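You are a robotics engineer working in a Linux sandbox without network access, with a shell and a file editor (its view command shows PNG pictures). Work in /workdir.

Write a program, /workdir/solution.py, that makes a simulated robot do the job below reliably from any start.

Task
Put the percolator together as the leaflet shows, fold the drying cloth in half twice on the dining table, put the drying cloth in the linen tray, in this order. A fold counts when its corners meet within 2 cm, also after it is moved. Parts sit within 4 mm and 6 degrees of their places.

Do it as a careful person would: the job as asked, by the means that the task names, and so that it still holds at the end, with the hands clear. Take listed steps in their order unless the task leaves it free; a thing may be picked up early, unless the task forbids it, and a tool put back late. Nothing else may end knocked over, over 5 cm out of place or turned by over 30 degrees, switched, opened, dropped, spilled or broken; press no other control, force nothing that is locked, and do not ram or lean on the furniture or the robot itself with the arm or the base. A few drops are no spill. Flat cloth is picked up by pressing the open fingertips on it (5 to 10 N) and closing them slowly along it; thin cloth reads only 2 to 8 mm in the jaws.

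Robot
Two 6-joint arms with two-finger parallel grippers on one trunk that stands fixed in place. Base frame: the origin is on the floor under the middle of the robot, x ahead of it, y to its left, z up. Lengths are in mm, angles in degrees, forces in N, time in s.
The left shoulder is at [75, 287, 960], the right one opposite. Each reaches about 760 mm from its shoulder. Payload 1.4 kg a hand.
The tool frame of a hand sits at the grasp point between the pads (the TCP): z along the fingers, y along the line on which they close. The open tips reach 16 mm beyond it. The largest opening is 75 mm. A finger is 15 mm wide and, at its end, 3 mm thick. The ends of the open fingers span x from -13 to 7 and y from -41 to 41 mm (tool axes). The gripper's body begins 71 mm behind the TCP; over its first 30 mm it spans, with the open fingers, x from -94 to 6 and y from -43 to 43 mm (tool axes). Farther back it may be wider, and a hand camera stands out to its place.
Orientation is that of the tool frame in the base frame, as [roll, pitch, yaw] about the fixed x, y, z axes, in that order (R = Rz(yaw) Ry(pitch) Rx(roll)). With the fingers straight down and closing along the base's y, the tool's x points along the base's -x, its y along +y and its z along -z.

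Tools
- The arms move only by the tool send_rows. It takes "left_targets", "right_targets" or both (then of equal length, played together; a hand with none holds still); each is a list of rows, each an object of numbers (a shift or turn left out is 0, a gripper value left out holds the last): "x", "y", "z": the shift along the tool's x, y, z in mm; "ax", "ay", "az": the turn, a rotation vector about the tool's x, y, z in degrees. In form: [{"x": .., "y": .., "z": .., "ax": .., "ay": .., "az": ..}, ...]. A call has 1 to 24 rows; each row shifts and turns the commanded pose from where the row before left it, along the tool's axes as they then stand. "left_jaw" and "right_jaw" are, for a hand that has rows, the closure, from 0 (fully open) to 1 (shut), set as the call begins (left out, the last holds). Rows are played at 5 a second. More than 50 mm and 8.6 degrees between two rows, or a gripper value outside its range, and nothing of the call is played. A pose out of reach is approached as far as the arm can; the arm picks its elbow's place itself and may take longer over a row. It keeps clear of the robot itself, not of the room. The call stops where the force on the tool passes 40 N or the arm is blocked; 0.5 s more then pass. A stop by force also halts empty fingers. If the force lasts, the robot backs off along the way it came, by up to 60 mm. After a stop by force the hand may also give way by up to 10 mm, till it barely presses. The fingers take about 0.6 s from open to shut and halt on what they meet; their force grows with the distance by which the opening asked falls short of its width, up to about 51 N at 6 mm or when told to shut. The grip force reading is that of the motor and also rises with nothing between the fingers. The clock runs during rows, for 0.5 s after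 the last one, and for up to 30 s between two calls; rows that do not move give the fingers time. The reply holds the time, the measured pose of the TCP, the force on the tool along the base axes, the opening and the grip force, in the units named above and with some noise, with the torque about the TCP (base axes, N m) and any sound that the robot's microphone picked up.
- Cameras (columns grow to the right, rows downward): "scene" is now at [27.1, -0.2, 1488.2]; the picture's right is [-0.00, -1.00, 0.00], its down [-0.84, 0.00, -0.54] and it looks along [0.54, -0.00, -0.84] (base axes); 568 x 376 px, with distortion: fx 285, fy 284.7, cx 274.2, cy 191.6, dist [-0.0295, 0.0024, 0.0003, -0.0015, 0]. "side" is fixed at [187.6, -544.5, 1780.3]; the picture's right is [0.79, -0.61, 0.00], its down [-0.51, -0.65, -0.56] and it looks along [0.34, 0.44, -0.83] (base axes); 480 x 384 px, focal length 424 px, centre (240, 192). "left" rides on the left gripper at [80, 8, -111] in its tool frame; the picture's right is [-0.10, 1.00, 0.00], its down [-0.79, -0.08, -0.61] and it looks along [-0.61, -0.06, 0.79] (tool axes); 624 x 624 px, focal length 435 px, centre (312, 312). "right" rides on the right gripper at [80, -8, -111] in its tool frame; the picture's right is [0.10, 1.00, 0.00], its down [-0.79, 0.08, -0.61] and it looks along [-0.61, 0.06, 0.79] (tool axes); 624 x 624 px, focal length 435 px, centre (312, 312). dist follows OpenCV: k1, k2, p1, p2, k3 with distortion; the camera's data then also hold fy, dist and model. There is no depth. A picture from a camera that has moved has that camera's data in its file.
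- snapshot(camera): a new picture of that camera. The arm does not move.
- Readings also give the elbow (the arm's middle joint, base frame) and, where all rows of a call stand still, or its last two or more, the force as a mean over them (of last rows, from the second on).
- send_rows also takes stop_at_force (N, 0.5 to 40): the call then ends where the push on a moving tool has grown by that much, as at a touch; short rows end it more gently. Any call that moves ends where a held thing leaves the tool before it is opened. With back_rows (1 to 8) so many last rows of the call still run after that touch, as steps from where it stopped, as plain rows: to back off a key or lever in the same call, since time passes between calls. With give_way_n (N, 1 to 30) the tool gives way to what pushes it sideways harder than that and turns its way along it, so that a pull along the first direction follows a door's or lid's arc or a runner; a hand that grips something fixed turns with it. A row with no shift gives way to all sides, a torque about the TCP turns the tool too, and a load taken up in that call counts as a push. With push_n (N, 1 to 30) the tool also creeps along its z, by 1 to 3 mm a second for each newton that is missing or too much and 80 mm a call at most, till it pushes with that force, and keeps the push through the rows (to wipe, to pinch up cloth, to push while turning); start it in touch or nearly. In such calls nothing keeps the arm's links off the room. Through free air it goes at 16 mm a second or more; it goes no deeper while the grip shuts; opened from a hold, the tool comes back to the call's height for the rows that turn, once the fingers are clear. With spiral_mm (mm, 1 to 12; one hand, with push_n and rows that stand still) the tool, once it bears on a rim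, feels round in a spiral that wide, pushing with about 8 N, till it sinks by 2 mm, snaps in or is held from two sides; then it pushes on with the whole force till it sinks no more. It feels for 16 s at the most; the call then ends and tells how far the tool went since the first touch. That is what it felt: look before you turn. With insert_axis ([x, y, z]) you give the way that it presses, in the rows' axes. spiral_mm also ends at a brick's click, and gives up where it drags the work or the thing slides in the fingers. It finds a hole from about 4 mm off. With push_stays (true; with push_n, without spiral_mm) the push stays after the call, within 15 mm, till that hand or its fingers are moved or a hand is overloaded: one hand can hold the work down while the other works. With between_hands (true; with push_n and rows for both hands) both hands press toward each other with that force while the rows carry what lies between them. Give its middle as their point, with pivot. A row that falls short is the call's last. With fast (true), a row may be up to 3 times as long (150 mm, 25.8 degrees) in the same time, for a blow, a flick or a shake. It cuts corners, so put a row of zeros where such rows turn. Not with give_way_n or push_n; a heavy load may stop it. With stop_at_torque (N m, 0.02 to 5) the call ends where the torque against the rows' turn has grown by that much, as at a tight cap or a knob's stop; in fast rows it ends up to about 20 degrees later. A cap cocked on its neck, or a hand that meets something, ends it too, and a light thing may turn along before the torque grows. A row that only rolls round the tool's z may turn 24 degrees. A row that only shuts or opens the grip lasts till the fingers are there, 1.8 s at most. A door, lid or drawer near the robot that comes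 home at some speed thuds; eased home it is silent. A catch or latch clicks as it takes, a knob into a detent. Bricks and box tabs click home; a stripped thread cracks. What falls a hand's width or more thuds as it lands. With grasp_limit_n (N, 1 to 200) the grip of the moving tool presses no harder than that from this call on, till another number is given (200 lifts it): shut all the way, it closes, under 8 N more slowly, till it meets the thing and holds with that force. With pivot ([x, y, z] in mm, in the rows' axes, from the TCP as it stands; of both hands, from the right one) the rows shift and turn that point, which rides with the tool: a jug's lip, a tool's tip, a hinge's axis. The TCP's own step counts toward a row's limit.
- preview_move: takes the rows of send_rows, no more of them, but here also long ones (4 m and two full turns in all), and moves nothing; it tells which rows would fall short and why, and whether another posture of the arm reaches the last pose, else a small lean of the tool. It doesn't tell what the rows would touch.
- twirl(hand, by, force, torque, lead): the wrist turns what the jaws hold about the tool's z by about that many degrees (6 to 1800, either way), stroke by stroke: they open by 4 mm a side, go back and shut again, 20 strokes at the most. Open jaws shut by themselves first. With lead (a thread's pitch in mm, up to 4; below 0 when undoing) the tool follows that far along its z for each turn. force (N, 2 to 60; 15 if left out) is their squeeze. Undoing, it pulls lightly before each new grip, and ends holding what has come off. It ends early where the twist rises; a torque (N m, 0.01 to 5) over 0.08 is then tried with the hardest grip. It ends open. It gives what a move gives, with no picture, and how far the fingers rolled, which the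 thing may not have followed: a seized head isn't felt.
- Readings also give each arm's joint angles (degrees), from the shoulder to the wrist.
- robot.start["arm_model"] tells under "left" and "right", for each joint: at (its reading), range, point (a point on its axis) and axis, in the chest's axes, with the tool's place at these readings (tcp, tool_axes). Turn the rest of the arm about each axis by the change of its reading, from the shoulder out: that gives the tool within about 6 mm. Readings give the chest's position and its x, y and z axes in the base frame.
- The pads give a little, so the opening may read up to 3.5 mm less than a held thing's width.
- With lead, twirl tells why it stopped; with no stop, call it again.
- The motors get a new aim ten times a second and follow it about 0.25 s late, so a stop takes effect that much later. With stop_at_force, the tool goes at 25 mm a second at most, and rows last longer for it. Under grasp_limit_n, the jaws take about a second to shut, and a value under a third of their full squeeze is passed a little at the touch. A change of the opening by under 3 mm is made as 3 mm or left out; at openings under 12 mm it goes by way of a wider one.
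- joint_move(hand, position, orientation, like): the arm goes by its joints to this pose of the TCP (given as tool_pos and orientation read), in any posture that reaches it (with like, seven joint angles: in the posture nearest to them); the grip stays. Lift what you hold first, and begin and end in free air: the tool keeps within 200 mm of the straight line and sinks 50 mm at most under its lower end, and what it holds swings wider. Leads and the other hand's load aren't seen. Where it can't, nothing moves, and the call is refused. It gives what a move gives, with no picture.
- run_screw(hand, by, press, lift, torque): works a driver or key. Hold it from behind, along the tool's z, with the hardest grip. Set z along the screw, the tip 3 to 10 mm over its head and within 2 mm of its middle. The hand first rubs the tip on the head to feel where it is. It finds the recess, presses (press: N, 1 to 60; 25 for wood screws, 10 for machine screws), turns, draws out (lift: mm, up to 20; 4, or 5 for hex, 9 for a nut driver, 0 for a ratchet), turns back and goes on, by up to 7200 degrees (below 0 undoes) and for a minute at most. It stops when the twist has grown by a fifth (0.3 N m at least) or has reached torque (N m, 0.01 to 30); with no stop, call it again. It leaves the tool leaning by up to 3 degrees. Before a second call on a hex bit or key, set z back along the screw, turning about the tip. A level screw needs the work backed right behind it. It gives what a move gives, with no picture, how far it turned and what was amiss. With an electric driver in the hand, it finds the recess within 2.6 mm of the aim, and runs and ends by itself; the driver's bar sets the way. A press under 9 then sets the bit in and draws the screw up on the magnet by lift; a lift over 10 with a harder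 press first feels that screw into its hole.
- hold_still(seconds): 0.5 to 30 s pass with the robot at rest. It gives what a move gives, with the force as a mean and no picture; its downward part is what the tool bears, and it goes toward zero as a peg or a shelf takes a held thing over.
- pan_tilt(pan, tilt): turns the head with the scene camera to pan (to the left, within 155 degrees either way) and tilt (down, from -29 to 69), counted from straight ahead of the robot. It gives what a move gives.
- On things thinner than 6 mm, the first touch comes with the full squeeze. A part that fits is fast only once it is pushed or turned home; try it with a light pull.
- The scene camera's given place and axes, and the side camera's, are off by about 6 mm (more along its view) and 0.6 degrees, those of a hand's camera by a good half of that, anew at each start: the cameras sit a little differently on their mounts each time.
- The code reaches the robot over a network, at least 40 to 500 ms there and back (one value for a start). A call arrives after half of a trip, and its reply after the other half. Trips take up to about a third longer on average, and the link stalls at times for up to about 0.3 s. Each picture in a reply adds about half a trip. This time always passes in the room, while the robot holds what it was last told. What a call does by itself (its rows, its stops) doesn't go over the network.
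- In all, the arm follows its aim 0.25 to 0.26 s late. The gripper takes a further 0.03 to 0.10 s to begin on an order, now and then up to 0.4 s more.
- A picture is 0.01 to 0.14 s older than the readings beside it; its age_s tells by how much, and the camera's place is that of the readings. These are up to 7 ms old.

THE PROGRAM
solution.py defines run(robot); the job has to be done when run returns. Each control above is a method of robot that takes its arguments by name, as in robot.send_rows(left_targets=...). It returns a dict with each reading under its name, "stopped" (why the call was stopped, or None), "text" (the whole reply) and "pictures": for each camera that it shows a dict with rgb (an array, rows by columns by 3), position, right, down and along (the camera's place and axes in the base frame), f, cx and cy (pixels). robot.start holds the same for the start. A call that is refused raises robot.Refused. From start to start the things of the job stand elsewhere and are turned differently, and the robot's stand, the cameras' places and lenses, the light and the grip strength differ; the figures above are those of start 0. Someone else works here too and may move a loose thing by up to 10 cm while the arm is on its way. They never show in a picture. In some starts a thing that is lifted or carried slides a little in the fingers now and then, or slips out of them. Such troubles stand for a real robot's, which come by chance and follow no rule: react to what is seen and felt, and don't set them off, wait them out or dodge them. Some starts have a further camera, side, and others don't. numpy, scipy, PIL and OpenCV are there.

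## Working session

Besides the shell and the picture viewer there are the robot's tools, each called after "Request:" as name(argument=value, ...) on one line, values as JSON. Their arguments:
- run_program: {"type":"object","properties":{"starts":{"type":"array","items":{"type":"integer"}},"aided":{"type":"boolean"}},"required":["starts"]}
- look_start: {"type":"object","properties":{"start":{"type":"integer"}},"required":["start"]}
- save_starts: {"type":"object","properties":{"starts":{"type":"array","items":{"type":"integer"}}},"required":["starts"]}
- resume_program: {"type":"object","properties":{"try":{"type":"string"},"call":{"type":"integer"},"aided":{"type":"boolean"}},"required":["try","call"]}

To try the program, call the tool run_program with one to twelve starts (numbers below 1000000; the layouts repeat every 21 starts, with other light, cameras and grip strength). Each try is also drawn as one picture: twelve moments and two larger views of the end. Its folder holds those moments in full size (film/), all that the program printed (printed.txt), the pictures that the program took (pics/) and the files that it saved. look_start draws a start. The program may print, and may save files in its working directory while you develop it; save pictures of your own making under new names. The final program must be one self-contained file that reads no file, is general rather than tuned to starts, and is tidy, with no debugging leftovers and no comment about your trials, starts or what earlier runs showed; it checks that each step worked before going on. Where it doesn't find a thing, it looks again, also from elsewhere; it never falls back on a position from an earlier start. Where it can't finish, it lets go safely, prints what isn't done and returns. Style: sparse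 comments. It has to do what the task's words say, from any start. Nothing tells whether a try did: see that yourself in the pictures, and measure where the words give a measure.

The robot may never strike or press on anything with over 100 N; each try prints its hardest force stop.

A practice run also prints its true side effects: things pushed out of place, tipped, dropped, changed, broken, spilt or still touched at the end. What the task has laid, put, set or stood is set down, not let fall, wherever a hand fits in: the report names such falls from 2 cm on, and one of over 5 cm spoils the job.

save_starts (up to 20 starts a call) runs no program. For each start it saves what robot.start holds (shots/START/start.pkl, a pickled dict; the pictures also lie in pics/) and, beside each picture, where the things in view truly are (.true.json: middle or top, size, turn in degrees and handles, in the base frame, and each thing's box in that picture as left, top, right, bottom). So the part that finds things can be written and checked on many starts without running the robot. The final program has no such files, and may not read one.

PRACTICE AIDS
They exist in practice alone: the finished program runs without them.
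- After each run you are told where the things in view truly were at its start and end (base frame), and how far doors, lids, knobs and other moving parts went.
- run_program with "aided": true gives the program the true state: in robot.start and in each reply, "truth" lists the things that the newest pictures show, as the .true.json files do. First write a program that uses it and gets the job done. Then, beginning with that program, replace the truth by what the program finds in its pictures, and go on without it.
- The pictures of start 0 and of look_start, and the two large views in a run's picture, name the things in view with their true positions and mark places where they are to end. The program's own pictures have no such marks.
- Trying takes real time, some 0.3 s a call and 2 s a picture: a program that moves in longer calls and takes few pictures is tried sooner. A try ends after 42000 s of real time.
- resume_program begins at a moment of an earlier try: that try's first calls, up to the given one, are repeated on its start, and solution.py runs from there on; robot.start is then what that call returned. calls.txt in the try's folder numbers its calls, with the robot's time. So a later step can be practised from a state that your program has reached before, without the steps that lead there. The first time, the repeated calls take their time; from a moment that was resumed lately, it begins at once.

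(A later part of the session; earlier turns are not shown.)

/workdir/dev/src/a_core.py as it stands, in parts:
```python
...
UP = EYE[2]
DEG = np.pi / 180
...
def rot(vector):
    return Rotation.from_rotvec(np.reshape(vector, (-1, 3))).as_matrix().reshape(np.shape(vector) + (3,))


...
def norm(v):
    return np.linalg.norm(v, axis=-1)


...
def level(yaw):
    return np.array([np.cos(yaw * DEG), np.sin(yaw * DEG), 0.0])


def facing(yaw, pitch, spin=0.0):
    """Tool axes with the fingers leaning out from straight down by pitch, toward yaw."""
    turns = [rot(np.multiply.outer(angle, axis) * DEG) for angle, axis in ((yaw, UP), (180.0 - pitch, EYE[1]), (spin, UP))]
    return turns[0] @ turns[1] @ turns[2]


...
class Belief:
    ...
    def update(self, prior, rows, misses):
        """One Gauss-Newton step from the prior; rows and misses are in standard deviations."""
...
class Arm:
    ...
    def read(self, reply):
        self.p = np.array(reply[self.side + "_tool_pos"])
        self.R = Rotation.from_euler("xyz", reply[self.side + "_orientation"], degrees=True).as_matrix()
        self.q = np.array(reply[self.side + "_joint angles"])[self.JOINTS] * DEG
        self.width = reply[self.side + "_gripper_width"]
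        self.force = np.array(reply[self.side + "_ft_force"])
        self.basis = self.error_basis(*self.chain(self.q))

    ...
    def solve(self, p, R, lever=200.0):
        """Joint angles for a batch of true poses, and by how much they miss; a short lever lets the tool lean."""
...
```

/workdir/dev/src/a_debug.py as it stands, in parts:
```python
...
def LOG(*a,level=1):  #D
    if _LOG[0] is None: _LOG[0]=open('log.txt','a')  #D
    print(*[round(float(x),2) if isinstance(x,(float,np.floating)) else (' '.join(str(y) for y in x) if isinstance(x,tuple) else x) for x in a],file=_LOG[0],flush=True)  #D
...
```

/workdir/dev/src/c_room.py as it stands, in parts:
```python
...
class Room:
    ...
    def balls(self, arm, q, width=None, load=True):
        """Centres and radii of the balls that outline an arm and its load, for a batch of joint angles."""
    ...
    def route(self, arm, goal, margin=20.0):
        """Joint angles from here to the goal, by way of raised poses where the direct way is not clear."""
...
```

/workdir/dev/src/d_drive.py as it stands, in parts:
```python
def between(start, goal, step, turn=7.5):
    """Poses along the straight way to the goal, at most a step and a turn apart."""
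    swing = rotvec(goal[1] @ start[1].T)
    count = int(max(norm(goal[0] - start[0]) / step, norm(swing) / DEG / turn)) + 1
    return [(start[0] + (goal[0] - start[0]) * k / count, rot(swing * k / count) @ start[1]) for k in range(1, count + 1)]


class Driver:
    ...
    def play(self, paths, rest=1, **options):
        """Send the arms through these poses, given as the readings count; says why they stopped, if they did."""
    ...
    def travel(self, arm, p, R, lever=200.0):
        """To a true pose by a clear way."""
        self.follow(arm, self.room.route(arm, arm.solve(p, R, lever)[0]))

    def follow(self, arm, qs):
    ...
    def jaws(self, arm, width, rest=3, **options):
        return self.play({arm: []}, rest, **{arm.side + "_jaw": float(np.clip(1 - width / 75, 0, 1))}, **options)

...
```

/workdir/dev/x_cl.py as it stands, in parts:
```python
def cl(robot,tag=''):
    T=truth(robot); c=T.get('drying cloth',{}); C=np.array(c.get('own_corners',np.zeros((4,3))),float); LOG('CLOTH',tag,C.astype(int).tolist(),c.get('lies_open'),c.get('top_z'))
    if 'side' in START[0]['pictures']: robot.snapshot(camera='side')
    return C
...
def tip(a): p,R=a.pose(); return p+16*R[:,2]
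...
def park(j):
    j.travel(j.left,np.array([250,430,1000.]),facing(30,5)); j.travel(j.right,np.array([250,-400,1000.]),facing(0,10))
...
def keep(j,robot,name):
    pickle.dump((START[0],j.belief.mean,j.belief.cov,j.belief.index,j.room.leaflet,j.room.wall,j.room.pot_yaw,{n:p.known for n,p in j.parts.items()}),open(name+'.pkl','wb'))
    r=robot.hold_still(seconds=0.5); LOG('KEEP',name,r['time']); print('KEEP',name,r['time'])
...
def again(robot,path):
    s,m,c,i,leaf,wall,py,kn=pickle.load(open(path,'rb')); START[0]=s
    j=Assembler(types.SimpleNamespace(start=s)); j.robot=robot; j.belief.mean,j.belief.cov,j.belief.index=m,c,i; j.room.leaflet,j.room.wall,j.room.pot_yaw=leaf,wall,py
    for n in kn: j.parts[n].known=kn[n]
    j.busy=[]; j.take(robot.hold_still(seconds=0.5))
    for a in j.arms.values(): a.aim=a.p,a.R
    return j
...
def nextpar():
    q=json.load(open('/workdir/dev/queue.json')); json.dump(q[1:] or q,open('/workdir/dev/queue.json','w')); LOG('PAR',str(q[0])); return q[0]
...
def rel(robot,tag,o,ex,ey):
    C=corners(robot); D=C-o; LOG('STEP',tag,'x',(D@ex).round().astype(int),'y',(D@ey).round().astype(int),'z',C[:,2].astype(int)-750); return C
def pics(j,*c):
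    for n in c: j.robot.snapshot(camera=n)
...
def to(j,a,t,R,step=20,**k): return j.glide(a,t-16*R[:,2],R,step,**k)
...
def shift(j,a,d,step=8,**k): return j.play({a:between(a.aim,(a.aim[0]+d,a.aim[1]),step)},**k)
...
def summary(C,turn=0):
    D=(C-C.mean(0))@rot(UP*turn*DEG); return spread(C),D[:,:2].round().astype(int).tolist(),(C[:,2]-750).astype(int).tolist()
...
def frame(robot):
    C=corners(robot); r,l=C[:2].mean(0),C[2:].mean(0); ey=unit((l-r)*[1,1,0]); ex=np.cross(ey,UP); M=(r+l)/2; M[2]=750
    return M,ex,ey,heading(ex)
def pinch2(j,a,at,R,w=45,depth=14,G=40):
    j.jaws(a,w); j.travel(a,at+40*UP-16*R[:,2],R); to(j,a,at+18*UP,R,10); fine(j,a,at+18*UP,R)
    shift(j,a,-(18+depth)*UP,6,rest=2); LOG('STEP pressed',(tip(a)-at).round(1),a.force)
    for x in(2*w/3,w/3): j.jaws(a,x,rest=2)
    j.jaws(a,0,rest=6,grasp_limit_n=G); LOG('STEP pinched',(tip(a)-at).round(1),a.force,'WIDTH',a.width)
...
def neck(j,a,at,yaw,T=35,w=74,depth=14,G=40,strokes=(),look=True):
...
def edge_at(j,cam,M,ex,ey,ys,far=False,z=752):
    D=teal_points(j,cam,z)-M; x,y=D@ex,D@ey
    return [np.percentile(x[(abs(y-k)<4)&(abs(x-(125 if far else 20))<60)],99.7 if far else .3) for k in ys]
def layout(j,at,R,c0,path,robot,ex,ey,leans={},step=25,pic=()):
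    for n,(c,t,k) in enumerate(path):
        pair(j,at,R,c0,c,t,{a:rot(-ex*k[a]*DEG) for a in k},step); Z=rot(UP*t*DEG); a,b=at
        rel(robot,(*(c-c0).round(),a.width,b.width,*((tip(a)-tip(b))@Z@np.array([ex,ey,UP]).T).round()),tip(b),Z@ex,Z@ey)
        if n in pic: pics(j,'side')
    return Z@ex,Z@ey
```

```bash
cd /workdir && cat dev/x_cl.py dev/x_aid.py
```

```text
def cl(robot,tag=''):
    T=truth(robot); c=T.get('drying cloth',{}); C=np.array(c.get('own_corners',np.zeros((4,3))),float); LOG('CLOTH',tag,C.astype(int).tolist(),c.get('lies_open'),c.get('top_z'))
    if 'side' in START[0]['pictures']: robot.snapshot(camera='side')
    return C
def both(j,goals,step=25,**kw):
    paths={a:between(a.aim,a.reading_for(g[0]-16*g[1][:,2],g[1]),step) for a,g in goals.items()}; n=max(map(len,paths.values()))
    return j.play({a:[(a.aim[0]+(paths[a][-1][0]-a.aim[0])*k/n,rot(rotvec(paths[a][-1][1]@a.aim[1].T)*k/n)@a.aim[1]) for k in range(1,n+1)] for a in goals},**kw)
def tip(a): p,R=a.pose(); return p+16*R[:,2]
def pinch(j,a,at,R,w=30,F=7,G=30):
    j.jaws(a,w); j.travel(a,at+30*UP-16*R[:,2],R)
    j.glide(a,at+8*UP-16*R[:,2],R,10); j.settle(a,at+8*UP-16*R[:,2],R)
    ax=list(map(float,-UP@a.pose()[1]))
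    j.play({a:[]},10,push_n=F,insert_axis=ax,push_stays=True); j.view(a.side)
    pass
    j.jaws(a,0,rest=8,push_n=F,insert_axis=ax,grasp_limit_n=G); j.view(a.side)
    LOG('shut',a.side,'w',w,'F',F,tip(a)-at,'WIDTH',a.width,a.force); a.aim=a.p,a.R
def park(j):
    j.travel(j.left,np.array([250,430,1000.]),facing(30,5)); j.travel(j.right,np.array([250,-400,1000.]),facing(0,10))
def prep(robot):
    START[0]=robot.start; j=Assembler(robot); T=aided(j,robot); L,Rr=j.left,j.right
    for a in(L,Rr): j.calibrate(a,(75,40))
    j.travel(Rr,np.array([300,-300,1000.]),facing(0,10)); j.look(Rr)
    j.travel(Rr,np.array([250,-400,1000.]),facing(0,10)); j.look(Rr)
    j.travel(L,np.array([330,-20,950.]),facing(-60,15)); j.look(L)
    j.travel(L,np.array([340,0,900.]),facing(-70,25)); j.look(L)
    park(j); return j,T
import pickle,types
def keep(j,robot,name):
    pickle.dump((START[0],j.belief.mean,j.belief.cov,j.belief.index,j.room.leaflet,j.room.wall,j.room.pot_yaw,{n:p.known for n,p in j.parts.items()}),open(name+'.pkl','wb'))
    r=robot.hold_still(seconds=0.5); LOG('KEEP',name,r['time']); print('KEEP',name,r['time'])
START=[None]
def again(robot,path):
    s,m,c,i,leaf,wall,py,kn=pickle.load(open(path,'rb')); START[0]=s
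    j=Assembler(types.SimpleNamespace(start=s)); j.robot=robot; j.belief.mean,j.belief.cov,j.belief.index=m,c,i; j.room.leaflet,j.room.wall,j.room.pot_yaw=leaf,wall,py
    for n in kn: j.parts[n].known=kn[n]
    j.busy=[]; j.take(robot.hold_still(seconds=0.5))
    for a in j.arms.values(): a.aim=a.p,a.R
    return j
def fold1(j,robot,C):
    L,Rr=j.left,j.right
    C=C[np.argsort(C[:,0])]; near=C[:2][np.argsort(C[:2,1])]; far=C[2:][np.argsort(C[2:,1])]
    mid=(near+far)/2; ey=unit(mid[1]-mid[0]); ex=np.cross(ey,UP); yaw=heading(ex)
    R={L:facing(yaw-90,0),Rr:facing(yaw+90,-10)}; at={L:mid[1]-65*ey,Rr:mid[0]+65*ey}
    for a in(L,Rr): pinch(j,a,at[a],R[a],50)
    at={a:np.r_[tip(a)[:2],751] for a in at}
    for dx,dz in((0,70),(0,150),(70,150),(50,115),(10,75),(-30,35),(-62,8)):
        both(j,{a:(at[a]+dx*ex+dz*UP,R[a]) for a in at})
    j.play({L:[],Rr:[]},5,left_jaw=.7,right_jaw=.7)
    j.play({a:between(a.aim,(a.aim[0]+60*UP,a.aim[1]),20) for a in at}); park(j); return cl(robot,'fold 1')
def unpinch(j,a,w):
    ax=list(map(float,-UP@a.pose()[1]))
    j.jaws(a,w,rest=6,push_n=4,insert_axis=ax); j.nudge(a,35*UP)
def sweep(j,a,edge,inward,R0,depth,gap,layers,F=7,G=50,pics=True):
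    """edge-push: inner finger fixed"""
    def pose(w):
        h=1.2*layers; roll=min(np.arctan2(h,w+3),12*DEG); R=rot(np.cross(inward,UP)*roll)@R0
        return np.r_[edge[:2],750]+inward*(depth-w/2*np.cos(roll))+UP*(w/2+1.5)*np.sin(roll)-16*R[:,2],R
    w=depth+gap; j.jaws(a,w); p,R=pose(w); j.travel(a,p+35*UP,R); j.glide(a,p+10*UP,R,10); j.settle(a,p+10*UP,R)
    ax=lambda: list(map(float,-UP@a.pose()[1]))
    j.play({a:[]},10,push_n=F,insert_axis=ax(),push_stays=True); j.view(a.side); LOG('  pressed',a.pose()[0]-p,a.force)
    ws=list(np.linspace(w,14,int((w-14)/7)+2)[1:])+[0]
    for k,w in enumerate(ws):
        p,R=pose(max(w,2*layers)); now=a.pose(); a.aim=a.p,a.R; d=p-now[0]; d[2]=0
        j.play({a:between(a.aim,(a.p+d,R@now[1].T@a.R),4)},1 if w else 5,push_n=F,insert_axis=ax(),push_stays=True,grasp_limit_n=G,**{a.side+'_jaw':float(1-w/75)})
        LOG('  step',w,a.width,a.pose()[0]-p,a.force,j.reply['time'])
        if pics and (k%2==1 or w==0): j.view(a.side)
    a.aim=a.p,a.R
import json
def nextpar():
    q=json.load(open('/workdir/dev/queue.json')); json.dump(q[1:] or q,open('/workdir/dev/queue.json','w')); LOG('PAR',str(q[0])); return q[0]
def spread(C): return round(max(norm(a-b) for a in C for b in C))
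def fold1(j,robot,C,w=50,inset=65,pull=3,roll=30):
    L,Rr=j.left,j.right
    C=C[np.argsort(C[:,0])]; near=C[:2][np.argsort(C[:2,1])]; far=C[2:][np.argsort(C[2:,1])]
    mid=(near+far)/2; ey=unit(mid[1]-mid[0]); ex=np.cross(ey,UP); yaw=heading(ex)
    R={L:facing(yaw-90,0),Rr:facing(yaw+90,-10)}; at={L:mid[1]-inset*ey,Rr:mid[0]+inset*ey}
    for a in(L,Rr): pinch(j,a,at[a],R[a],w)
    at={a:np.r_[tip(a)[:2],751]+pull*ey*-a.mirror for a in at}; x0=490-mid[:,0].mean()
    for dx,dz,r in((0,70,0),(0,140,roll/2),(x0,140,roll),(x0-70,105,roll),(x0-170,8,roll)):
        both(j,{a:(at[a]+dx*ex+dz*UP,rot(-ey*r*DEG)@R[a]) for a in at}); cl(robot,(dx,dz)); LOG(tip(L),tip(Rr),L.force,Rr.force)
    j.play({L:[],Rr:[]},5,left_jaw=.75,right_jaw=.75)
    j.play({a:between(a.aim,(a.aim[0]+50*UP-30*ex,a.aim[1]),20) for a in at}); park(j); return cl(robot,'fold 1')
def lay2(j,robot,R,ex,ey,tag='fold 2'):
    L=j.left; m=np.r_[tip(L)[:2],751]; y0=-60-m[1]
    for dy,dz,roll in((0,100,0),(0,200,20),(y0,200,35),(y0+110,150,35),(y0+190,70,35),(y0+260,10,35)):
        Rk=rot(-ex*roll*DEG)@R; both(j,{L:(m+dy*ey+dz*UP,Rk)})
        if dz in(200,150) and roll==35: C=cl(robot,('HANG',dz,L.width,*tip(L).round()))
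    j.jaws(L,22,rest=5); j.nudge(L,40*UP+30*ey); park(j); C=cl(robot,tag); LOG('RESULT',spread(C),(C-C.mean(0))[:,:2].round().astype(int).tolist()); return C
def rub(j,robot,a,at,R,moves,F=7,w=0):
    j.jaws(a,w); j.travel(a,at+30*UP-16*R[:,2],R); j.glide(a,at+10*UP-16*R[:,2],R,10)
    ax=lambda: list(map(float,-UP@a.pose()[1]))
    j.play({a:[]},10,push_n=F,insert_axis=ax(),push_stays=True); C0=cl(robot,('pressed',*tip(a).round(1)))
    for d in moves:
        t=tip(a); j.nudge(a,d,step=5,push_n=F,insert_axis=ax(),push_stays=True); C=np.array(truth(robot)['drying cloth']['own_corners'])
        LOG('RUB',F,(tip(a)-t).round(),(C-C0)[:,:2].astype(int).tolist(),a.force); C0=C; j.view(a.side)
    j.nudge(a,40*UP)
def lean_for(a,t,R0,toward,most=50):
    """least lean (wrist away from `toward`) that reaches tip t"""
    for r in range(0,most+1,5):
        R=rot(np.cross(toward,UP)*r*DEG)@R0
        if a.solve(t-16*R[:,2],R)[1]<.5: return r
    return most
def result(j,robot,tag='end'):
    park(j); C=cl(robot,tag); LOG('RESULT',spread(C),(C-C.mean(0))[:,:2].round().astype(int).tolist(),C[:,2].astype(int).tolist()); return C
def corners(robot): return np.array(truth(robot)['drying cloth']['own_corners'],float)
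def rel(robot,tag,o,ex,ey):
    C=corners(robot); D=C-o; LOG('STEP',tag,'x',(D@ex).round().astype(int),'y',(D@ey).round().astype(int),'z',C[:,2].astype(int)-750); return C
def pics(j,*c):
    for n in c: j.robot.snapshot(camera=n)
def fold1o(j,robot,C,w=62,inset=50,pull=3,roll=15,edge=345,extra=0):
    L,Rr=j.left,j.right
    C=C[np.argsort(C[:,0])]; near=C[:2][np.argsort(C[:2,1])]; far=C[2:][np.argsort(C[2:,1])]
    mid=(near+far)/2; ey=unit(mid[1]-mid[0]); ex=np.cross(ey,UP); yaw=heading(ex)
    R={L:facing(yaw-90,0),Rr:facing(yaw+90,0)}; at={L:mid[1]-inset*ey,Rr:mid[0]+inset*ey}
    for a in(L,Rr): pinch(j,a,at[a],R[a],w)
    at={a:np.r_[tip(a)[:2],751]+pull*ey*-a.mirror for a in at}; x0=edge-47-mid[:,0].mean()
    for dx,dz,r in((0,70,0),(0,140,0),(x0,140,roll),(x0+70,105,roll),(x0+170+extra,8,roll)):
        both(j,{a:(at[a]+dx*ex+dz*UP,rot(ey*r*DEG)@R[a]) for a in at}); rel(robot,(dx,dz),tip(L),ex,ey)
    j.play({L:[],Rr:[]},5,left_jaw=.75,right_jaw=.75)
    j.play({a:between(a.aim,(a.aim[0]+50*UP+10*ex,a.aim[1]),20) for a in at}); park(j); return cl(robot,'fold 1')
def to(j,a,t,R,step=20,**k): return j.glide(a,t-16*R[:,2],R,step,**k)
def fine(j,a,t,R): j.settle(a,t-16*R[:,2],R)
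def shift(j,a,d,step=8,**k): return j.play({a:between(a.aim,(a.aim[0]+d,a.aim[1]),step)},**k)
def J(a,w): return {a.side+'_jaw':float(np.clip(1-w/75,0,1))}
def hump(j,a,at,R,w0=74,w1=34,depth=10):
    j.jaws(a,w0); j.travel(a,at+35*UP-16*R[:,2],R); to(j,a,at+8*UP,R,10); fine(j,a,at+8*UP,R)
    shift(j,a,-(8+depth)*UP,5,rest=2); LOG('STEP pressed',(tip(a)-at).round(1),a.force)
    for w in np.linspace(w0,w1,4)[1:]: j.jaws(a,w,rest=3)
    LOG('STEP humped',(tip(a)-at).round(1),a.force,a.width); t=tip(a)
    shift(j,a,(depth+3)*UP,5); shift(j,a,45*UP,15,**J(a,w1+10)); return t
def edgehold(j,a,edge,inward,R,depth=25,gap=14,press=8,G=40,steps=3):
    w=depth+gap; at=np.r_[edge[:2],750]+inward*(depth-w/2); j.jaws(a,w)
    j.travel(a,at+45*UP-16*R[:,2],R); to(j,a,at+24*UP,R,10); fine(j,a,at+24*UP,R); pics(j,a.side)
    shift(j,a,-(24+press)*UP,6,rest=2); LOG('STEP edge',(tip(a)-at).round(1),a.force)
    for k in range(1,steps+1):
        shift(j,a,inward*w/2/steps,4,rest=2 if k<steps else 6,grasp_limit_n=G,**J(a,w*(1-k/steps)))
    LOG('STEP edge shut',(tip(a)-at).round(1),a.force,a.width); pics(j,a.side)
def pair(j,holds,R,c0,c,turn,extra={},step=25,**kw):
    Z=rot(UP*turn*DEG); return both(j,{a:(c+Z@(holds[a]-c0),Z@extra.get(a,EYE)@R[a]) for a in holds},step,**kw)
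def summary(C,turn=0):
    D=(C-C.mean(0))@rot(UP*turn*DEG); return spread(C),D[:,:2].round().astype(int).tolist(),(C[:,2]-750).astype(int).tolist()
def edgehold(j,a,edge,inward,R0,depth=25,gap=12,h=3.5,press=10,G=40,steps=3,cap=15,slide=1.):
    w0=depth+gap; e=np.r_[edge[:2],750]
    def pose(w):
        roll=min(np.arctan2(h,w+3),cap*DEG); R=rot(np.cross(inward,UP)*roll)@R0
        return e+inward*(depth-w0/2+slide*(w0-w)/2)+UP*(w/2+1.5)*np.sin(roll)-16*R[:,2],R
    j.jaws(a,w0); p,R=pose(w0); j.travel(a,p+45*UP,R); j.glide(a,p+20*UP,R,10); j.settle(a,p+20*UP,R)
    shift(j,a,-(20+press)*UP,6,rest=2); LOG('STEP edge',h,(a.pose()[0]-p).round(1),a.force); pics(j,a.side)
    for k in range(1,steps+1):
        w=w0*(1-k/steps); p1,R1=pose(max(w,3))
        j.play({a:between(a.aim,(a.aim[0]+p1-p,R1@R.T@a.aim[1]),3)},2 if k<steps else 6,grasp_limit_n=G,**J(a,w)); p,R=p1,R1
        if k==2: pics(j,a.side)
    LOG('STEP edge shut',(a.pose()[0]-p).round(1),a.force,'WIDTH',a.width)
def frame(robot):
    C=corners(robot); r,l=C[:2].mean(0),C[2:].mean(0); ey=unit((l-r)*[1,1,0]); ex=np.cross(ey,UP); M=(r+l)/2; M[2]=750
    return M,ex,ey,heading(ex)
def pinch2(j,a,at,R,w=45,depth=14,G=40):
    j.jaws(a,w); j.travel(a,at+40*UP-16*R[:,2],R); to(j,a,at+18*UP,R,10); fine(j,a,at+18*UP,R)
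    shift(j,a,-(18+depth)*UP,6,rest=2); LOG('STEP pressed',(tip(a)-at).round(1),a.force)
    for x in(2*w/3,w/3): j.jaws(a,x,rest=2)
    j.jaws(a,0,rest=6,grasp_limit_n=G); LOG('STEP pinched',(tip(a)-at).round(1),a.force,'WIDTH',a.width)
def best_pitch(a,t,yaw,ps=(0,8,16,24,32,40)):
    for p in ps:
        R=facing(yaw,p)
        if a.solve(t-16*R[:,2],R)[1]<.3 and a.solve(t+6*UP+8*unit((t-a.base)*[1,1,0])-16*R[:,2],R)[1]<.3: return p
    return ps[-1]
def fold1t(j,robot,C,turn=-20,w=62,inset=45,pull=3,edge=360,roll=0):
    L,Rr=j.left,j.right
    C=C[np.argsort(C[:,0])]; near=C[:2][np.argsort(C[:2,1])]; far=C[2:][np.argsort(C[2:,1])]
    mid=(near+far)/2; ey=unit(mid[1]-mid[0]); ex=np.cross(ey,UP); yaw=heading(ex)
    R={L:facing(yaw-90,0),Rr:facing(yaw+90,0)}; at={L:mid[1]-inset*ey,Rr:mid[0]+inset*ey}
    for a in(L,Rr): pinch2(j,a,at[a],R[a],w,depth=16)
    at={a:np.r_[tip(a)[:2],750]+pull*ey*-a.mirror for a in at}; c0=(at[L]+at[Rr])/2
    d=level(turn); E=np.array([edge,c0[1],750]); t=turn-yaw
    for c,k in((c0+70*UP,0),(c0+140*UP,0),(E-47*d+140*UP,t),(E+23*d+105*UP,t),(E+123*d+9*UP,t)):
        Z=rot(UP*k*DEG); goals={}
        for a in at:
            p=c+Z@(at[a]-c0); y=yaw+k+90*a.mirror; goals[a]=(p,facing(y,best_pitch(a,p,y)))
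        both(j,goals); rel(robot,(*(c-c0).round(),),tip(L),Z@ex,Z@ey)
    j.play({L:[],Rr:[]},5,left_jaw=.75,right_jaw=.75)
    j.play({a:between(a.aim,(a.aim[0]+50*UP,a.aim[1]),20) for a in at}); park(j); return cl(robot,'fold 1')
def neck(j,a,at,yaw,T=35,w=74,depth=14,G=40,strokes=(),look=True):
    R=facing(yaw,T,180); d=level(yaw); t=at+5.5*np.cos(T*DEG)*d+5.5*np.sin(T*DEG)*UP
    j.jaws(a,w); j.travel(a,t+40*UP-16*R[:,2],R)
    for k,w1 in enumerate(list(strokes)+[0]):
        to(j,a,t+14*UP,R,10); fine(j,a,t+14*UP,R); shift(j,a,-(14+depth)*UP,6,rest=2); LOG('STEP pressed',((tip(a)-t)@rot(UP*yaw*DEG)).round(1),a.force)
        if look: pics(j,a.side)
        for x in np.linspace(w,max(w1,12),4)[1:]:
            j.jaws(a,x,rest=2)
        if look: pics(j,a.side)
        if w1: shift(j,a,(depth+8)*UP,6); j.jaws(a,w)
    j.jaws(a,0,rest=6,grasp_limit_n=G); LOG('STEP necked',((tip(a)-t)@rot(UP*yaw*DEG)).round(1),a.force,'WIDTH',a.width)
    if look: pics(j,a.side)
    return R
def teal_points(j,cam,z=752):
    v=j.view(cam); r,g,b=np.moveaxis(cv2.GaussianBlur(v.rgb,(0,0),1).astype(float),-1,0)
    m=cv2.morphologyEx(np.uint8(((g-r)/(g+r+20)>.17)&(g>.75*b)),cv2.MORPH_OPEN,np.ones((3,3)))
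    return v.cast(np.argwhere(m)[:,::-1].astype(float),z)
def edge_at(j,cam,M,ex,ey,ys,far=False,z=752):
    D=teal_points(j,cam,z)-M; x,y=D@ex,D@ey
    return [np.percentile(x[(abs(y-k)<4)&(abs(x-(125 if far else 20))<60)],99.7 if far else .3) for k in ys]
def layout(j,at,R,c0,path,robot,ex,ey,leans={},step=25,pic=()):
    for n,(c,t,k) in enumerate(path):
        pair(j,at,R,c0,c,t,{a:rot(-ex*k[a]*DEG) for a in k},step); Z=rot(UP*t*DEG); a,b=at
        rel(robot,(*(c-c0).round(),a.width,b.width,*((tip(a)-tip(b))@Z@np.array([ex,ey,UP]).T).round()),tip(b),Z@ex,Z@ey)
        if n in pic: pics(j,'side')
    return Z@ex,Z@ey

NAMES={'coffee pot':'pot','pump stem':'stem','copper spring':'spring','coffee filter cup':'cup','spreader plate':'plate','coffee pot lid':'lid','amber knob':'knob'}
def truth(robot,cams=('scene',)):
    T={}
    for c in cams: T.update({NAMES.get(t['name'],t['name']):t for t in robot.snapshot(camera=c)['truth']})
    return T
def aided(j,robot):
    T={NAMES.get(t['name'],t['name']):t for t in robot.start['truth']}
    for n,p in j.parts.items():
        if n in T: p.put(np.r_[T[n]['centre'][:2],750],1.5)
    j.room.pot_yaw=T['pot']['yaw']; t=T['dining table']['top']; j.room.wall=t[0]+300
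    j.room.leaflet=(np.array([t[0]+95,t[1],750]),0,500)
    return T
```

```bash
cd /workdir && cat dev/x4.py dev/x9.py dev/x10.py dev/t5.py dev/t8.py dev/lib.py; cat dev/hv.sh dev/sv.sh lg.sh dev/hp.py dev/ortho.py dev/build.py
```

```text
def run(robot):
    j=again(robot,'/workdir/runs/038_start2/strip.pkl'); L,Rr=j.left,j.right; P=nextpar()
    C=cl(robot); r,l=C[:2].mean(0),C[2:].mean(0); ey=unit((l-r)*[1,1,0]); ex=np.cross(ey,UP); yaw=heading(ex)
    M=(r+l)/2; M[2]=750; rel(robot,'start',M,ex,ey)
    hump(j,Rr,M+P['hx']*ex+3*UP,facing(yaw,0),w1=P['w1'],depth=12); C=rel(robot,'hump',M,ex,ey); pics(j,'right')
    E=M+ey*((C.mean(0)-M)@ey+P['off']); T=P['tilt']
    R={Rr:facing(yaw,T,-90),L:facing(yaw+P['ky'],P['kp'])}; u=np.cos(T*DEG)*ex+np.sin(T*DEG)*UP
    j.jaws(Rr,40); j.travel(Rr,E-25*ex+40*UP+20*u-16*R[Rr][:,2],R[Rr]); to(j,Rr,E-12*ex+9*UP+20*u,R[Rr]); fine(j,Rr,E-12*ex+9*UP+20*u,R[Rr])
    to(j,Rr,E+(P['x']-6)*ex+6*UP+20*u,R[Rr],8); pics(j,'right'); to(j,Rr,E+P['x']*ex+26*UP,R[Rr],4,rest=6,grasp_limit_n=40,right_jaw=1.); rel(robot,('O',Rr.width),M,ex,ey); pics(j,'right')
    K=E+P['kx']*ex; j.jaws(L,50); j.travel(L,K+45*UP+25*ex+60*ey-16*R[L][:,2],R[L]); to(j,L,K+35*UP,R[L]); fine(j,L,K+35*UP,R[L]); pics(j,'left')
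    shift(j,L,-38*UP,6,rest=2); LOG('STEP K',(tip(L)-K).round(1),L.force); j.jaws(L,25,rest=3); j.jaws(L,0,rest=7,grasp_limit_n=40); shift(j,L,8*UP); rel(robot,('K',L.width),M,ex,ey); pics(j,'left')
    at={a:np.r_[tip(a)[:2],750] for a in R}; LOG('STEP tips',(at[L]-M)@rot(UP*yaw*DEG),(at[Rr]-M)@rot(UP*yaw*DEG))
    at[Rr]+=P['dz']*UP
    for dy,dz in((0,100),(0,205),(-110,205),(-30,150),(40,85),(115,10)):
        k=lean_for(L,at[L]+dy*ey+dz*UP,R[L],-ey,40)
        both(j,{Rr:(at[Rr]+dy*ey+dz*UP,R[Rr]),L:(at[L]+dy*ey+dz*UP,rot(np.cross(-ey,UP)*max(k,20*(dy>0))*DEG)@R[L])}); rel(robot,(dy,dz,k,L.width,Rr.width,*(tip(L)-tip(Rr)).round()),tip(Rr),ex,ey)
        if dz in(205,85,10): pics(j,'side')
    j.play({L:[],Rr:[]},5,left_jaw=.65,right_jaw=.8); pics(j,'right')
    j.play({L:between(L.aim,(L.aim[0]+60*UP+20*ey,L.aim[1]),20),Rr:between(Rr.aim,(Rr.aim[0]-45*ex+8*UP,Rr.aim[1]),12)}); pics(j,'right'); shift(j,Rr,60*UP,20); result(j,robot); keep(j,robot,'square')
def run(robot):
    j=again(robot,'/workdir/runs/048_start2/strip.pkl'); L,Rr=j.left,j.right; P=dict(x=8,T=35,strokes=[]); P.update(nextpar())
    M,ex,ey,yaw=frame(robot); rel(robot,'start',M,ex,ey)
    neck(j,Rr,M+P['x']*ex+3*UP,yaw,P['T'],strokes=P['strokes']); rel(robot,'neck',M,ex,ey)
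    shift(j,Rr,50*UP,10); rel(robot,('up',Rr.width),M,ex,ey); pics(j,'right','side')
def run(robot):
    j=again(robot,'/workdir/runs/048_start2/strip.pkl'); L,Rr=j.left,j.right; P=dict(x=6,T=35,kp=28,kx=116,kw=40,offL=0,off=0,H=180,dz=0,pull=4,roll=0); P.update(nextpar())
    M,ex,ey,yaw=frame(robot); rel(robot,'start',M,ex,ey); R={L:facing(yaw-90,P['kp'])}
    pinch2(j,L,M+P['kx']*ex+P['offL']*ey+3*UP,R[L],P['kw']); shift(j,L,14*UP); C=rel(robot,'K',M,ex,ey); pics(j,'left')
    Q=facing(yaw,P['T'],180); j.jaws(Rr,74); j.travel(Rr,M+50*UP-16*Q[:,2],Q); y0=(C.mean(0)-M)@ey+P['off']; e=edge_at(j,'right',M,ex,ey,(y0-37,y0,y0+37)); LOG('STEP edge',np.array(e))
    R[Rr]=neck(j,Rr,M+(np.mean(e[::2])+P['x'])*ex+y0*ey+3*UP,yaw,P['T']); rel(robot,'neck',M,ex,ey)
    at={a:np.r_[tip(a)[:2],750] for a in R}; LOG('STEP tips',(at[L]-M)@rot(UP*yaw*DEG),(at[Rr]-M)@rot(UP*yaw*DEG))
    at[Rr]+=P['dz']*UP; at[L]+=P['pull']*ex; c0=(at[L]+at[Rr])/2; c0[2]=750; top=np.array([365,-70,750.]); H=P['H']*UP; r=P['roll']
    ex,ey=layout(j,at,R,c0,[(c0+60*UP,0,{}),(top*[1,0,1]+c0*[0,1,0]+H,0,{L:15}),(top+H,0,{L:20}),(top+70*ey+H-40*UP,0,{L:15,Rr:r}),(top+140*ey+80*UP,0,{L:5,Rr:r}),(top+215*ey+12*UP,0,{Rr:r})],robot,ex,ey,pic=(0,2,4,5))
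    j.play({L:[],Rr:[]},5,left_jaw=.75,right_jaw=.75); pics(j,'right')
    j.play({L:between(L.aim,(L.aim[0]+50*UP+10*ey,L.aim[1]),20),Rr:between(Rr.aim,(Rr.aim[0]-25*ex+40*UP,Rr.aim[1]),12)}); pics(j,'right'); park(j); LOG('RESULT',*summary(cl(robot),yaw)); keep(j,robot,'square')
import sys; sys.path.insert(0,'/workdir/dev')
from lib import *
import types
s=start(2); j=Driver(types.SimpleNamespace(start=s)); L,Rr=j.left,j.right
def gap(pl,Rl,pr,Rr_,wl=4,wr=3):
    ql,ml=L.solve(pl-16*Rl[:,2],Rl); qr,mr=Rr.solve(pr-16*Rr_[:,2],Rr_)
    a,ra=j.room.balls(L,ql,wl); b,rb=j.room.balls(Rr,qr,wr)
    d=norm(a[:,None]-b)-ra[:,None]-rb; big=(ra[:,None]>0)&(rb>0); d=np.where(big,d,999); i,k=np.unravel_index(d.argmin(),d.shape)
    return round(d.min(),1),i-len(a),k-len(b),a[i].round(),b[k].round(),round(float(ml),1),round(float(mr),1)
if __name__=='__main__':
    Rr_=facing(-1.5,48,-90)
    print(gap(np.array([471.6,45.4,785.5]),facing(-26.5,0),np.array([374,42,776.]),Rr_,50))
    for ky in(-25,0,-45,-60,-90):
        for ry in(0,20):
            print(ky,ry,gap(np.array([468,45,757.]),facing(ky,0),np.array([374,42,776.]),facing(ry,48,-90)))
    for ky in(-25,0,-45):
        print(ky,'+90',gap(np.array([468,45,757.]),facing(ky,0),np.array([374,42,776.]),facing(0,48,90)))
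from t5 import *
import glob,collections
D=[x for r in sorted(glob.glob('/workdir/runs/05[12]*')) for x in pickle.load(open(r+'/prev.pkl','rb'))]
D=[x for x in D if 'in reach' in x[-1] or 'other arm' in x[-1]]; hit=np.array(['other arm' in x[-1] for x in D]); print(len(D),hit.sum())
G=[]
for x in D:
    a,ra=j.room.balls(L,x[0],75); b,rb=j.room.balls(Rr,x[1],75); d=norm(a[:,None]-b)-ra[:,None]-rb; i,k=np.unravel_index(d.argmin(),d.shape); G.append((d.min(),i-len(a),k-len(b)))
G=np.array(G)
if __name__=='__main__':
  for lo in range(-30,90,10):
    m=(G[:,0]>=lo)&(G[:,0]<lo+10); print(lo,m.sum(),hit[m].sum())
  for g,h in sorted(zip(G.tolist(),hit),reverse=True):
    if h and g[0]>12: print(np.round(g))
import glob,pickle,json,sys,time
for _f in sorted(glob.glob('/workdir/dev/src/[a-y]_*.py')): exec(compile(open(_f).read(),_f,'exec'))
sys.path.insert(0,'/workdir/dev')
from mont import mont
np.set_printoptions(suppress=True,precision=2,linewidth=170)
NAMES={'coffee pot':'pot','pump stem':'stem','copper spring':'spring','coffee filter cup':'cup','spreader plate':'plate','coffee pot lid':'lid','amber knob':'knob'}
def things(st):
    T={}
    for f in glob.glob(f'/workdir/shots/{st}/pics/*.true.json'):
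        for t in json.load(open(f))['things']: T[NAMES.get(t['name'],t['name'])]=t
    return T
def start(st): return pickle.load(open(f'/workdir/shots/{st}/start.pkl','rb'))
def draw(view,bodies,covers,k=1):
    im=cv2.resize(view.rgb[...,::-1],None,fx=k,fy=k,interpolation=cv2.INTER_CUBIC)
    for b in bodies:
        o=Outline(view,b,covers if b.name!='fingers' else [])
        if len(o.points):
            for x in o.projected()[0]: cv2.circle(im,tuple(np.int32(((x+.5)*k-.5)*16)),10,(0,0,255),-1,shift=4)
    return im
#!/bin/bash
# hv.sh nhand nside: last hand pictures (both hands) + side crops
cd /workdir; d=$(ls -d runs/* | tail -1); dev/sv.sh $2 ${3:-410} ${4:-40} ${5:-200}; cp pics/m.png pics/a.png
python3 dev/mont.py 5 310 $(ls $d/pics/*left.png $d/pics/*right.png 2>/dev/null| sort | tail -$1); python3 -c "
import cv2,numpy as np; cv2.imwrite('pics/m.png',np.vstack([cv2.imread('pics/m.png'),cv2.imread('pics/a.png')]))"
#!/bin/bash
# sv.sh nside [x y half] : last side crops of the last run
cd /workdir; d=$(ls -d runs/* | tail -1); python3 dev/cv.py ${d:5:3} side ${2:-380} ${3:-40} ${4:-200} ${5:-5} 310 -$1:
#!/bin/bash
for d in $(ls -d /workdir/runs/* | tail -${1:-1}); do echo $d; grep -v "^   t \|^route" $d/log.txt | grep "${2:-.}" | cut -c1-220; done
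import cv2,sys,glob; sys.path.insert(0,'/workdir/dev')
from mont import mont
# hp.py cols n [half] : crops about the fingertips of the last n hand pictures
d=sorted(glob.glob('/workdir/runs/*'))[-1]; fs=sorted(glob.glob(d+'/pics/*left.png')+glob.glob(d+'/pics/*right.png'))[-int(sys.argv[2]):]; h=int(sys.argv[3]) if len(sys.argv)>3 else 150; c=int(sys.argv[1])
mont([cv2.imread(f)[max(0,250-h):250+int(h*.7),312-h:312+h] for f in fs],'/workdir/pics/m.png',c,min(1500//c,400),[f.split('/')[-1][:5] for f in fs])
import cv2,sys,glob,json,numpy as np; sys.path.insert(0,'/workdir/dev')
from mont import mont
def ortho(f,x0,x1,y0,y1,k=2,z=755):
    d=json.load(open(f[:-3]+'json')); X,Y=np.meshgrid(np.arange(x1,x0,-1/k),np.arange(y1,y0,-1/k),indexing='ij')
    P=(np.dstack([X,Y,X*0+z])-d['position'])@np.array([d['right'],d['down'],d['along']]).T
    K=np.array([[d['f'],0,d['cx']-.5],[0,d.get('fy',d['f']),d['cy']-.5],[0,0,1]])
    u=cv2.projectPoints(P.reshape(-1,3),np.zeros(3),np.zeros(3),K,np.array(d.get('dist',[0]*5),float))[0].reshape(X.shape+(2,)).astype(np.float32)
    im=cv2.remap(cv2.imread(f),u,None,cv2.INTER_CUBIC)
    for x in range(-1000,1000,50):
        if x0<x<x1: cv2.line(im,(0,int((x1-x)*k)),(12,int((x1-x)*k)),(0,0,255)); cv2.putText(im,str(x),(14,int((x1-x)*k)+4),0,.4,(0,0,255))
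        if y0<x<y1: cv2.line(im,(int((y1-x)*k),im.shape[0]-12),(int((y1-x)*k),im.shape[0]),(0,0,255)); cv2.putText(im,str(x),(int((y1-x)*k)-10,im.shape[0]-14),0,.4,(0,0,255))
    return im
if __name__=='__main__':
    fs=sys.argv[7:]; mont([ortho(f,*map(int,sys.argv[1:5]),float(sys.argv[5])) for f in fs],'/workdir/pics/m.png',int(sys.argv[6]),None,[f.split('/')[-1][:-4] for f in fs])
import glob,sys,re
fs=sorted(glob.glob('/workdir/dev/src/[a-y]_*.py')); final='final' in sys.argv
s=''.join(open(f).read() for f in fs)+''.join(open(f).read() for f in sys.argv[1:] if f!='final')
if final: s=''.join(l for l in s.splitlines(True) if not l.rstrip().endswith('#D'))
compile(s,'solution.py','exec'); open('/workdir/solution.py','w').write(s); print(len(s.splitlines()),'lines')
```

View /workdir/start0/pics/000_scene.png

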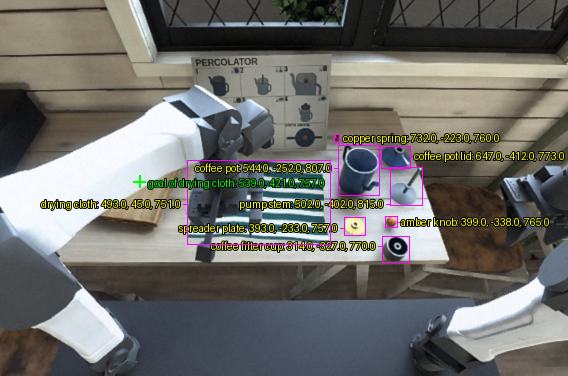

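```bash
cd /workdir
cat > dev/t9.py <<'E'
from t5 import *
def gap2(pl,Rl,pr,Rr_,wl=4,wr=3):
    ql,ml=L.solve(pl-16*Rl[:,2],Rl); qr,mr=Rr.solve(pr-16*Rr_[:,2],Rr_)
    a,ra=j.room.balls(L,ql,wl); b,rb=j.room.balls(Rr,qr,wr)
    d=norm(a[:,None]-b)-ra[:,None]-rb; i,k=np.unravel_index(d.argmin(),d.shape)
    return round(d.min()),i-len(a),k-len(b),'miss',round(float(ml),1),round(float(mr),1),'low',round((a[:,2]-ra)[ra>0].min()-750),round((b[:,2]-rb)[rb>0].min()-750)
if __name__=='__main__':
    yaw=-22; ex=level(yaw); ey=level(yaw+90); M=np.array([360,20,750.])
    for kp in(0,10,20):
      for roll in(0,20,30,45,55):
        print(kp,roll,gap2(M+120*ex+5*UP,rot(-ex*roll*DEG)@facing(yaw,kp),M+10*ex,facing(yaw,35,180),4,74))
    print(gap2(np.array([471.6,45.4,785.5]),facing(-26.5,0),np.array([374,42,776.]),facing(-1.5,48,-90),50))
E
cd dev && python3 t9.py; grep -h "CLOTH\|KEEP" ../runs/048_start2/log.txt | tail -3; grep -h "PAR\|STEP" ../runs/041_start2/log.txt | cut -c1-200
```

```text
0 0 (-6, -5, -5, 'miss', 21.0, 0.0, 'low', 75, 16)
0 20 (21, -5, -5, 'miss', 9.3, 0.0, 'low', 64, 16)
0 30 (43, -5, -5, 'miss', 6.2, 0.0, 'low', 53, 16)
0 45 (53, -5, -59, 'miss', 6.3, 0.0, 'low', 35, 16)
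0 55 (54, -5, -59, 'miss', 8.0, 0.0, 'low', 19, 16)
10 0 (-3, -5, -5, 'miss', 0.0, 0.0, 'low', 86, 16)
10 20 (22, -5, -5, 'miss', 0.0, 0.0, 'low', 68, 16)
10 30 (33, -5, -47, 'miss', 0.0, 0.0, 'low', 56, 16)
10 45 (30, -5, -59, 'miss', 0.0, 0.0, 'low', 34, 16)
10 55 (34, -5, -59, 'miss', 0.0, 0.0, 'low', 18, 16)
20 0 (11, -6, -5, 'miss', 0.0, 0.0, 'low', 82, 16)
20 20 (9, -5, -20, 'miss', 0.0, 0.0, 'low', 65, 16)
20 30 (7, -5, -47, 'miss', 0.0, 0.0, 'low', 52, 16)
20 45 (2, -5, -59, 'miss', 0.0, 0.0, 'low', 31, 16)
20 55 (9, -5, -59, 'miss', 0.0, 0.0, 'low', 15, 16)
(58, -5, -28, 'miss', 0.0, 0.0, 'low', 117, 51)
CLOTH  [[226, -164, 751], [508, -166, 751], [517, 237, 751], [235, 239, 751]] 1.0 752.0
CLOTH fold 1 [[283, -152, 753], [292, -148, 751], [446, 221, 751], [435, 220, 752]] 0.53 767.0
KEEP strip 79.1
PAR {'tilt': 48, 'off': 0, 'x': 22, 'hx': 28, 'w1': 36, 'ky': -25, 'kp': 0, 'kx': 118, 'dz': 18}
STEP start x [-2  2  2 -2] y [-204 -198  203  198] z [3 1 1 2]
STEP pressed [1.7 3.4 1.3] [ 0.  -0.4  3.9]
STEP humped [2.2 4.6 1.3] [-0.1  0.2  3.1] 34.5
STEP hump x [-15 -11 -10 -15] y [-180 -175  184  178] z [3 1 1 2]
STEP O 2.7 x [-15 -13 -12 -16] y [-181 -173  181  175] z [3 1 1 2]
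STEP K [-0.1  7.6  5.5] [0.7 0.3 2.8]
STEP K 3.9 x [-5 -3 17 13] y [-181 -172  186  182] z [3 1 1 2]
STEP tips [115.78   7.12   0.  ] [22.7  2.6  0. ]
STEP 0 100 10 3.9 2.7 90.0 3.0 -21.0 x [-26 -26  -6  -9] y [-181 -173  184  181] z [3 1 1 2]
STEP 0 205 30 3.9 2.7 90.0 6.0 0.0 x [-43 -40 -10 -13] y [-109 -100  124  121] z [3 1 1 2]
STEP -110 205 40 3.9 2.7 85.0 7.0 -29.0 x [-78 -41 -42 -56] y [-29  24  37  40] z [63 43 47 58]
STEP -30 150 20 3.9 2.7 85.0 17.0 -28.0 x [-75 -46 -43 -55] y [-27   7  38  40] z [51 29 34 44]
STEP 40 85 0 3.6 2.7 93.0 7.0 -20.0 x [-67 -53 -48 -54] y [-122 -112  -78  -64] z [3 1 1 1]
STEP 115 10 0 3.9 2.7 96.0 6.0 -14.0 x [-35 -30 -34 -44] y [-176 -170 -148 -134] z [3 1 2 1]
```

```bash
cd /workdir && cat > dev/x12.py <<'E'
def run(robot):
    j=again(robot,'/workdir/runs/048_start2/strip.pkl'); L,Rr=j.left,j.right; P=dict(x=6,T=35,kp=8,kx=118,kw=62,off=0,H=190,dz=0,pull=2,roll=0,kr=40,kup=6); P.update(nextpar())
    M,ex,ey,yaw=frame(robot); rel(robot,'start',M,ex,ey); R={L:facing(yaw,P['kp'])}
    pinch2(j,L,M+P['kx']*ex+3*UP,R[L],P['kw']); K=np.r_[tip(L)[:2],750]; C=rel(robot,'K',M,ex,ey); pics(j,'left')
    to(j,L,K+P['kup']*UP+3*UP,rot(-ex*P['kr']*DEG)@R[L]); C=rel(robot,'K rolled',M,ex,ey); pics(j,'left')
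    Q=facing(yaw,P['T'],180); j.jaws(Rr,74); j.follow(Rr,j.room.route(Rr,Rr.solve(M-10*ex+50*UP-16*Q[:,2],Q)[0],8)); y0=(C.mean(0)-M)@ey+P['off']; e=edge_at(j,'right',M,ex,ey,(y0-37,y0,y0+37)); LOG('STEP edge',np.array(e),y0)
    R[Rr]=neck(j,Rr,M+(np.mean(e[::2])+P['x'])*ex+y0*ey+3*UP,yaw,P['T'],go=False); rel(robot,'neck',M,ex,ey)
    at={a:np.r_[tip(a)[:2],750] for a in R}; LOG('STEP tips',(at[L]-M)@rot(UP*yaw*DEG),(at[Rr]-M)@rot(UP*yaw*DEG))
    at[Rr]+=P['dz']*UP; at[L]+=P['pull']*ex; c0=(at[L]+at[Rr])/2; c0[2]=750; top=np.array([385,-70,750.]); H=P['H']*UP; r=P['roll']; k=P['kr']
    R[L]=facing(yaw,15)
    ex,ey=layout(j,at,R,c0,[(c0+60*UP,0,{L:k}),(top*[1,0,1]+c0*[0,1,0]+H,0,{L:k}),(top+H,0,{L:k}),(top+70*ey+H-40*UP,0,{L:k,Rr:r}),(top+140*ey+80*UP,0,{L:k,Rr:r}),(top+215*ey+12*UP,0,{L:k,Rr:r})],robot,ex,ey,pic=(0,2,4,5))
    j.play({L:[],Rr:[]},5,left_jaw=.75,right_jaw=.75); pics(j,'right')
    j.play({L:between(L.aim,(L.aim[0]+40*UP+30*ey,L.aim[1]),20),Rr:between(Rr.aim,(Rr.aim[0]-25*ex+40*UP,Rr.aim[1]),12)}); pics(j,'right'); shift(j,L,60*ey+40*UP,20); park(j); LOG('RESULT',*summary(cl(robot),yaw)); keep(j,robot,'square')
E
python3 - <<'E'
s=open('/workdir/dev/x_cl.py').read()
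s=s.replace("strokes=(),look=True):","strokes=(),look=True,go=True):").replace("    j.jaws(a,w); j.travel(a,t+40*UP-16*R[:,2],R)\n    for k,w1","    if go: j.jaws(a,w); j.travel(a,t+40*UP-16*R[:,2],R)\n    for k,w1")
open('/workdir/dev/x_cl.py','w').write(s)
E
echo '[{}]' > dev/queue.json; python3 dev/build.py dev/x_aid.py dev/x_cl.py dev/x12.py
```

```text
1116 lines
```

Request:
resume_program(try="048_start2", call=59, aided=true)

```text
start 2: the program ran to its end; ended at 155 s after 61 calls; force stops 0; side effects: none; picture: runs/053_start2/film.png
truly, at the start (base frame, mm): coffee pot middle [456.0, -267.0, 807.0], turned -1.0 degrees; pump stem middle [338.0, -400.0, 815.0], turned 165.0 degrees; copper spring middle [645.0, -360.0, 760.0], turned 36.0 degrees; coffee filter cup middle [234.0, -426.0, 770.0], turned -76.0 degrees; spreader plate middle [266.0, -219.0, 757.0], turned 1.0 degrees; coffee pot lid middle [470.0, -401.0, 773.0], turned -155.0 degrees; amber knob middle [236.0, -337.0, 765.0], turned 2.0 degrees; drying cloth middle [375.0, 41.0, 751.0], its own corners [[226.0, -164.0, 751.0], [508.0, -166.0, 751.0], [517.0, 237.0, 751.0], [235.0, 239.0, 751.0]], 100% lying open; dining table top [471.0, 30.0, 750.0], turned -90.0 degrees; linen tray top [417.0, 411.0, 757.0], turned -99.0 degrees; leaflet middle [666.0, 38.0, 883.0], turned -87.0 degrees
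truly, at the end (base frame, mm): coffee pot middle [456.0, -267.0, 807.0], turned -1.0 degrees; pump stem middle [338.0, -400.0, 815.0], turned 165.0 degrees; copper spring middle [645.0, -360.0, 760.0], turned 36.0 degrees; coffee filter cup middle [234.0, -426.0, 770.0], turned -76.0 degrees; spreader plate middle [266.0, -219.0, 757.0], turned 1.0 degrees; coffee pot lid middle [470.0, -401.0, 773.0], turned -155.0 degrees; amber knob middle [236.0, -337.0, 765.0], turned 2.0 degrees; drying cloth middle [438.0, 67.0, 756.0], its own corners [[321.0, 21.0, 751.0], [330.0, 21.0, 751.0], [340.0, 6.0, 751.0], [334.0, 52.0, 751.0]], 27% lying open; dining table top [471.0, 30.0, 750.0], turned -90.0 degrees; linen tray top [417.0, 411.0, 757.0], turned -99.0 degrees; linen tray middle [417.0, 411.0, 765.0], turned -99.0 degrees
KEEP square 155.1
```

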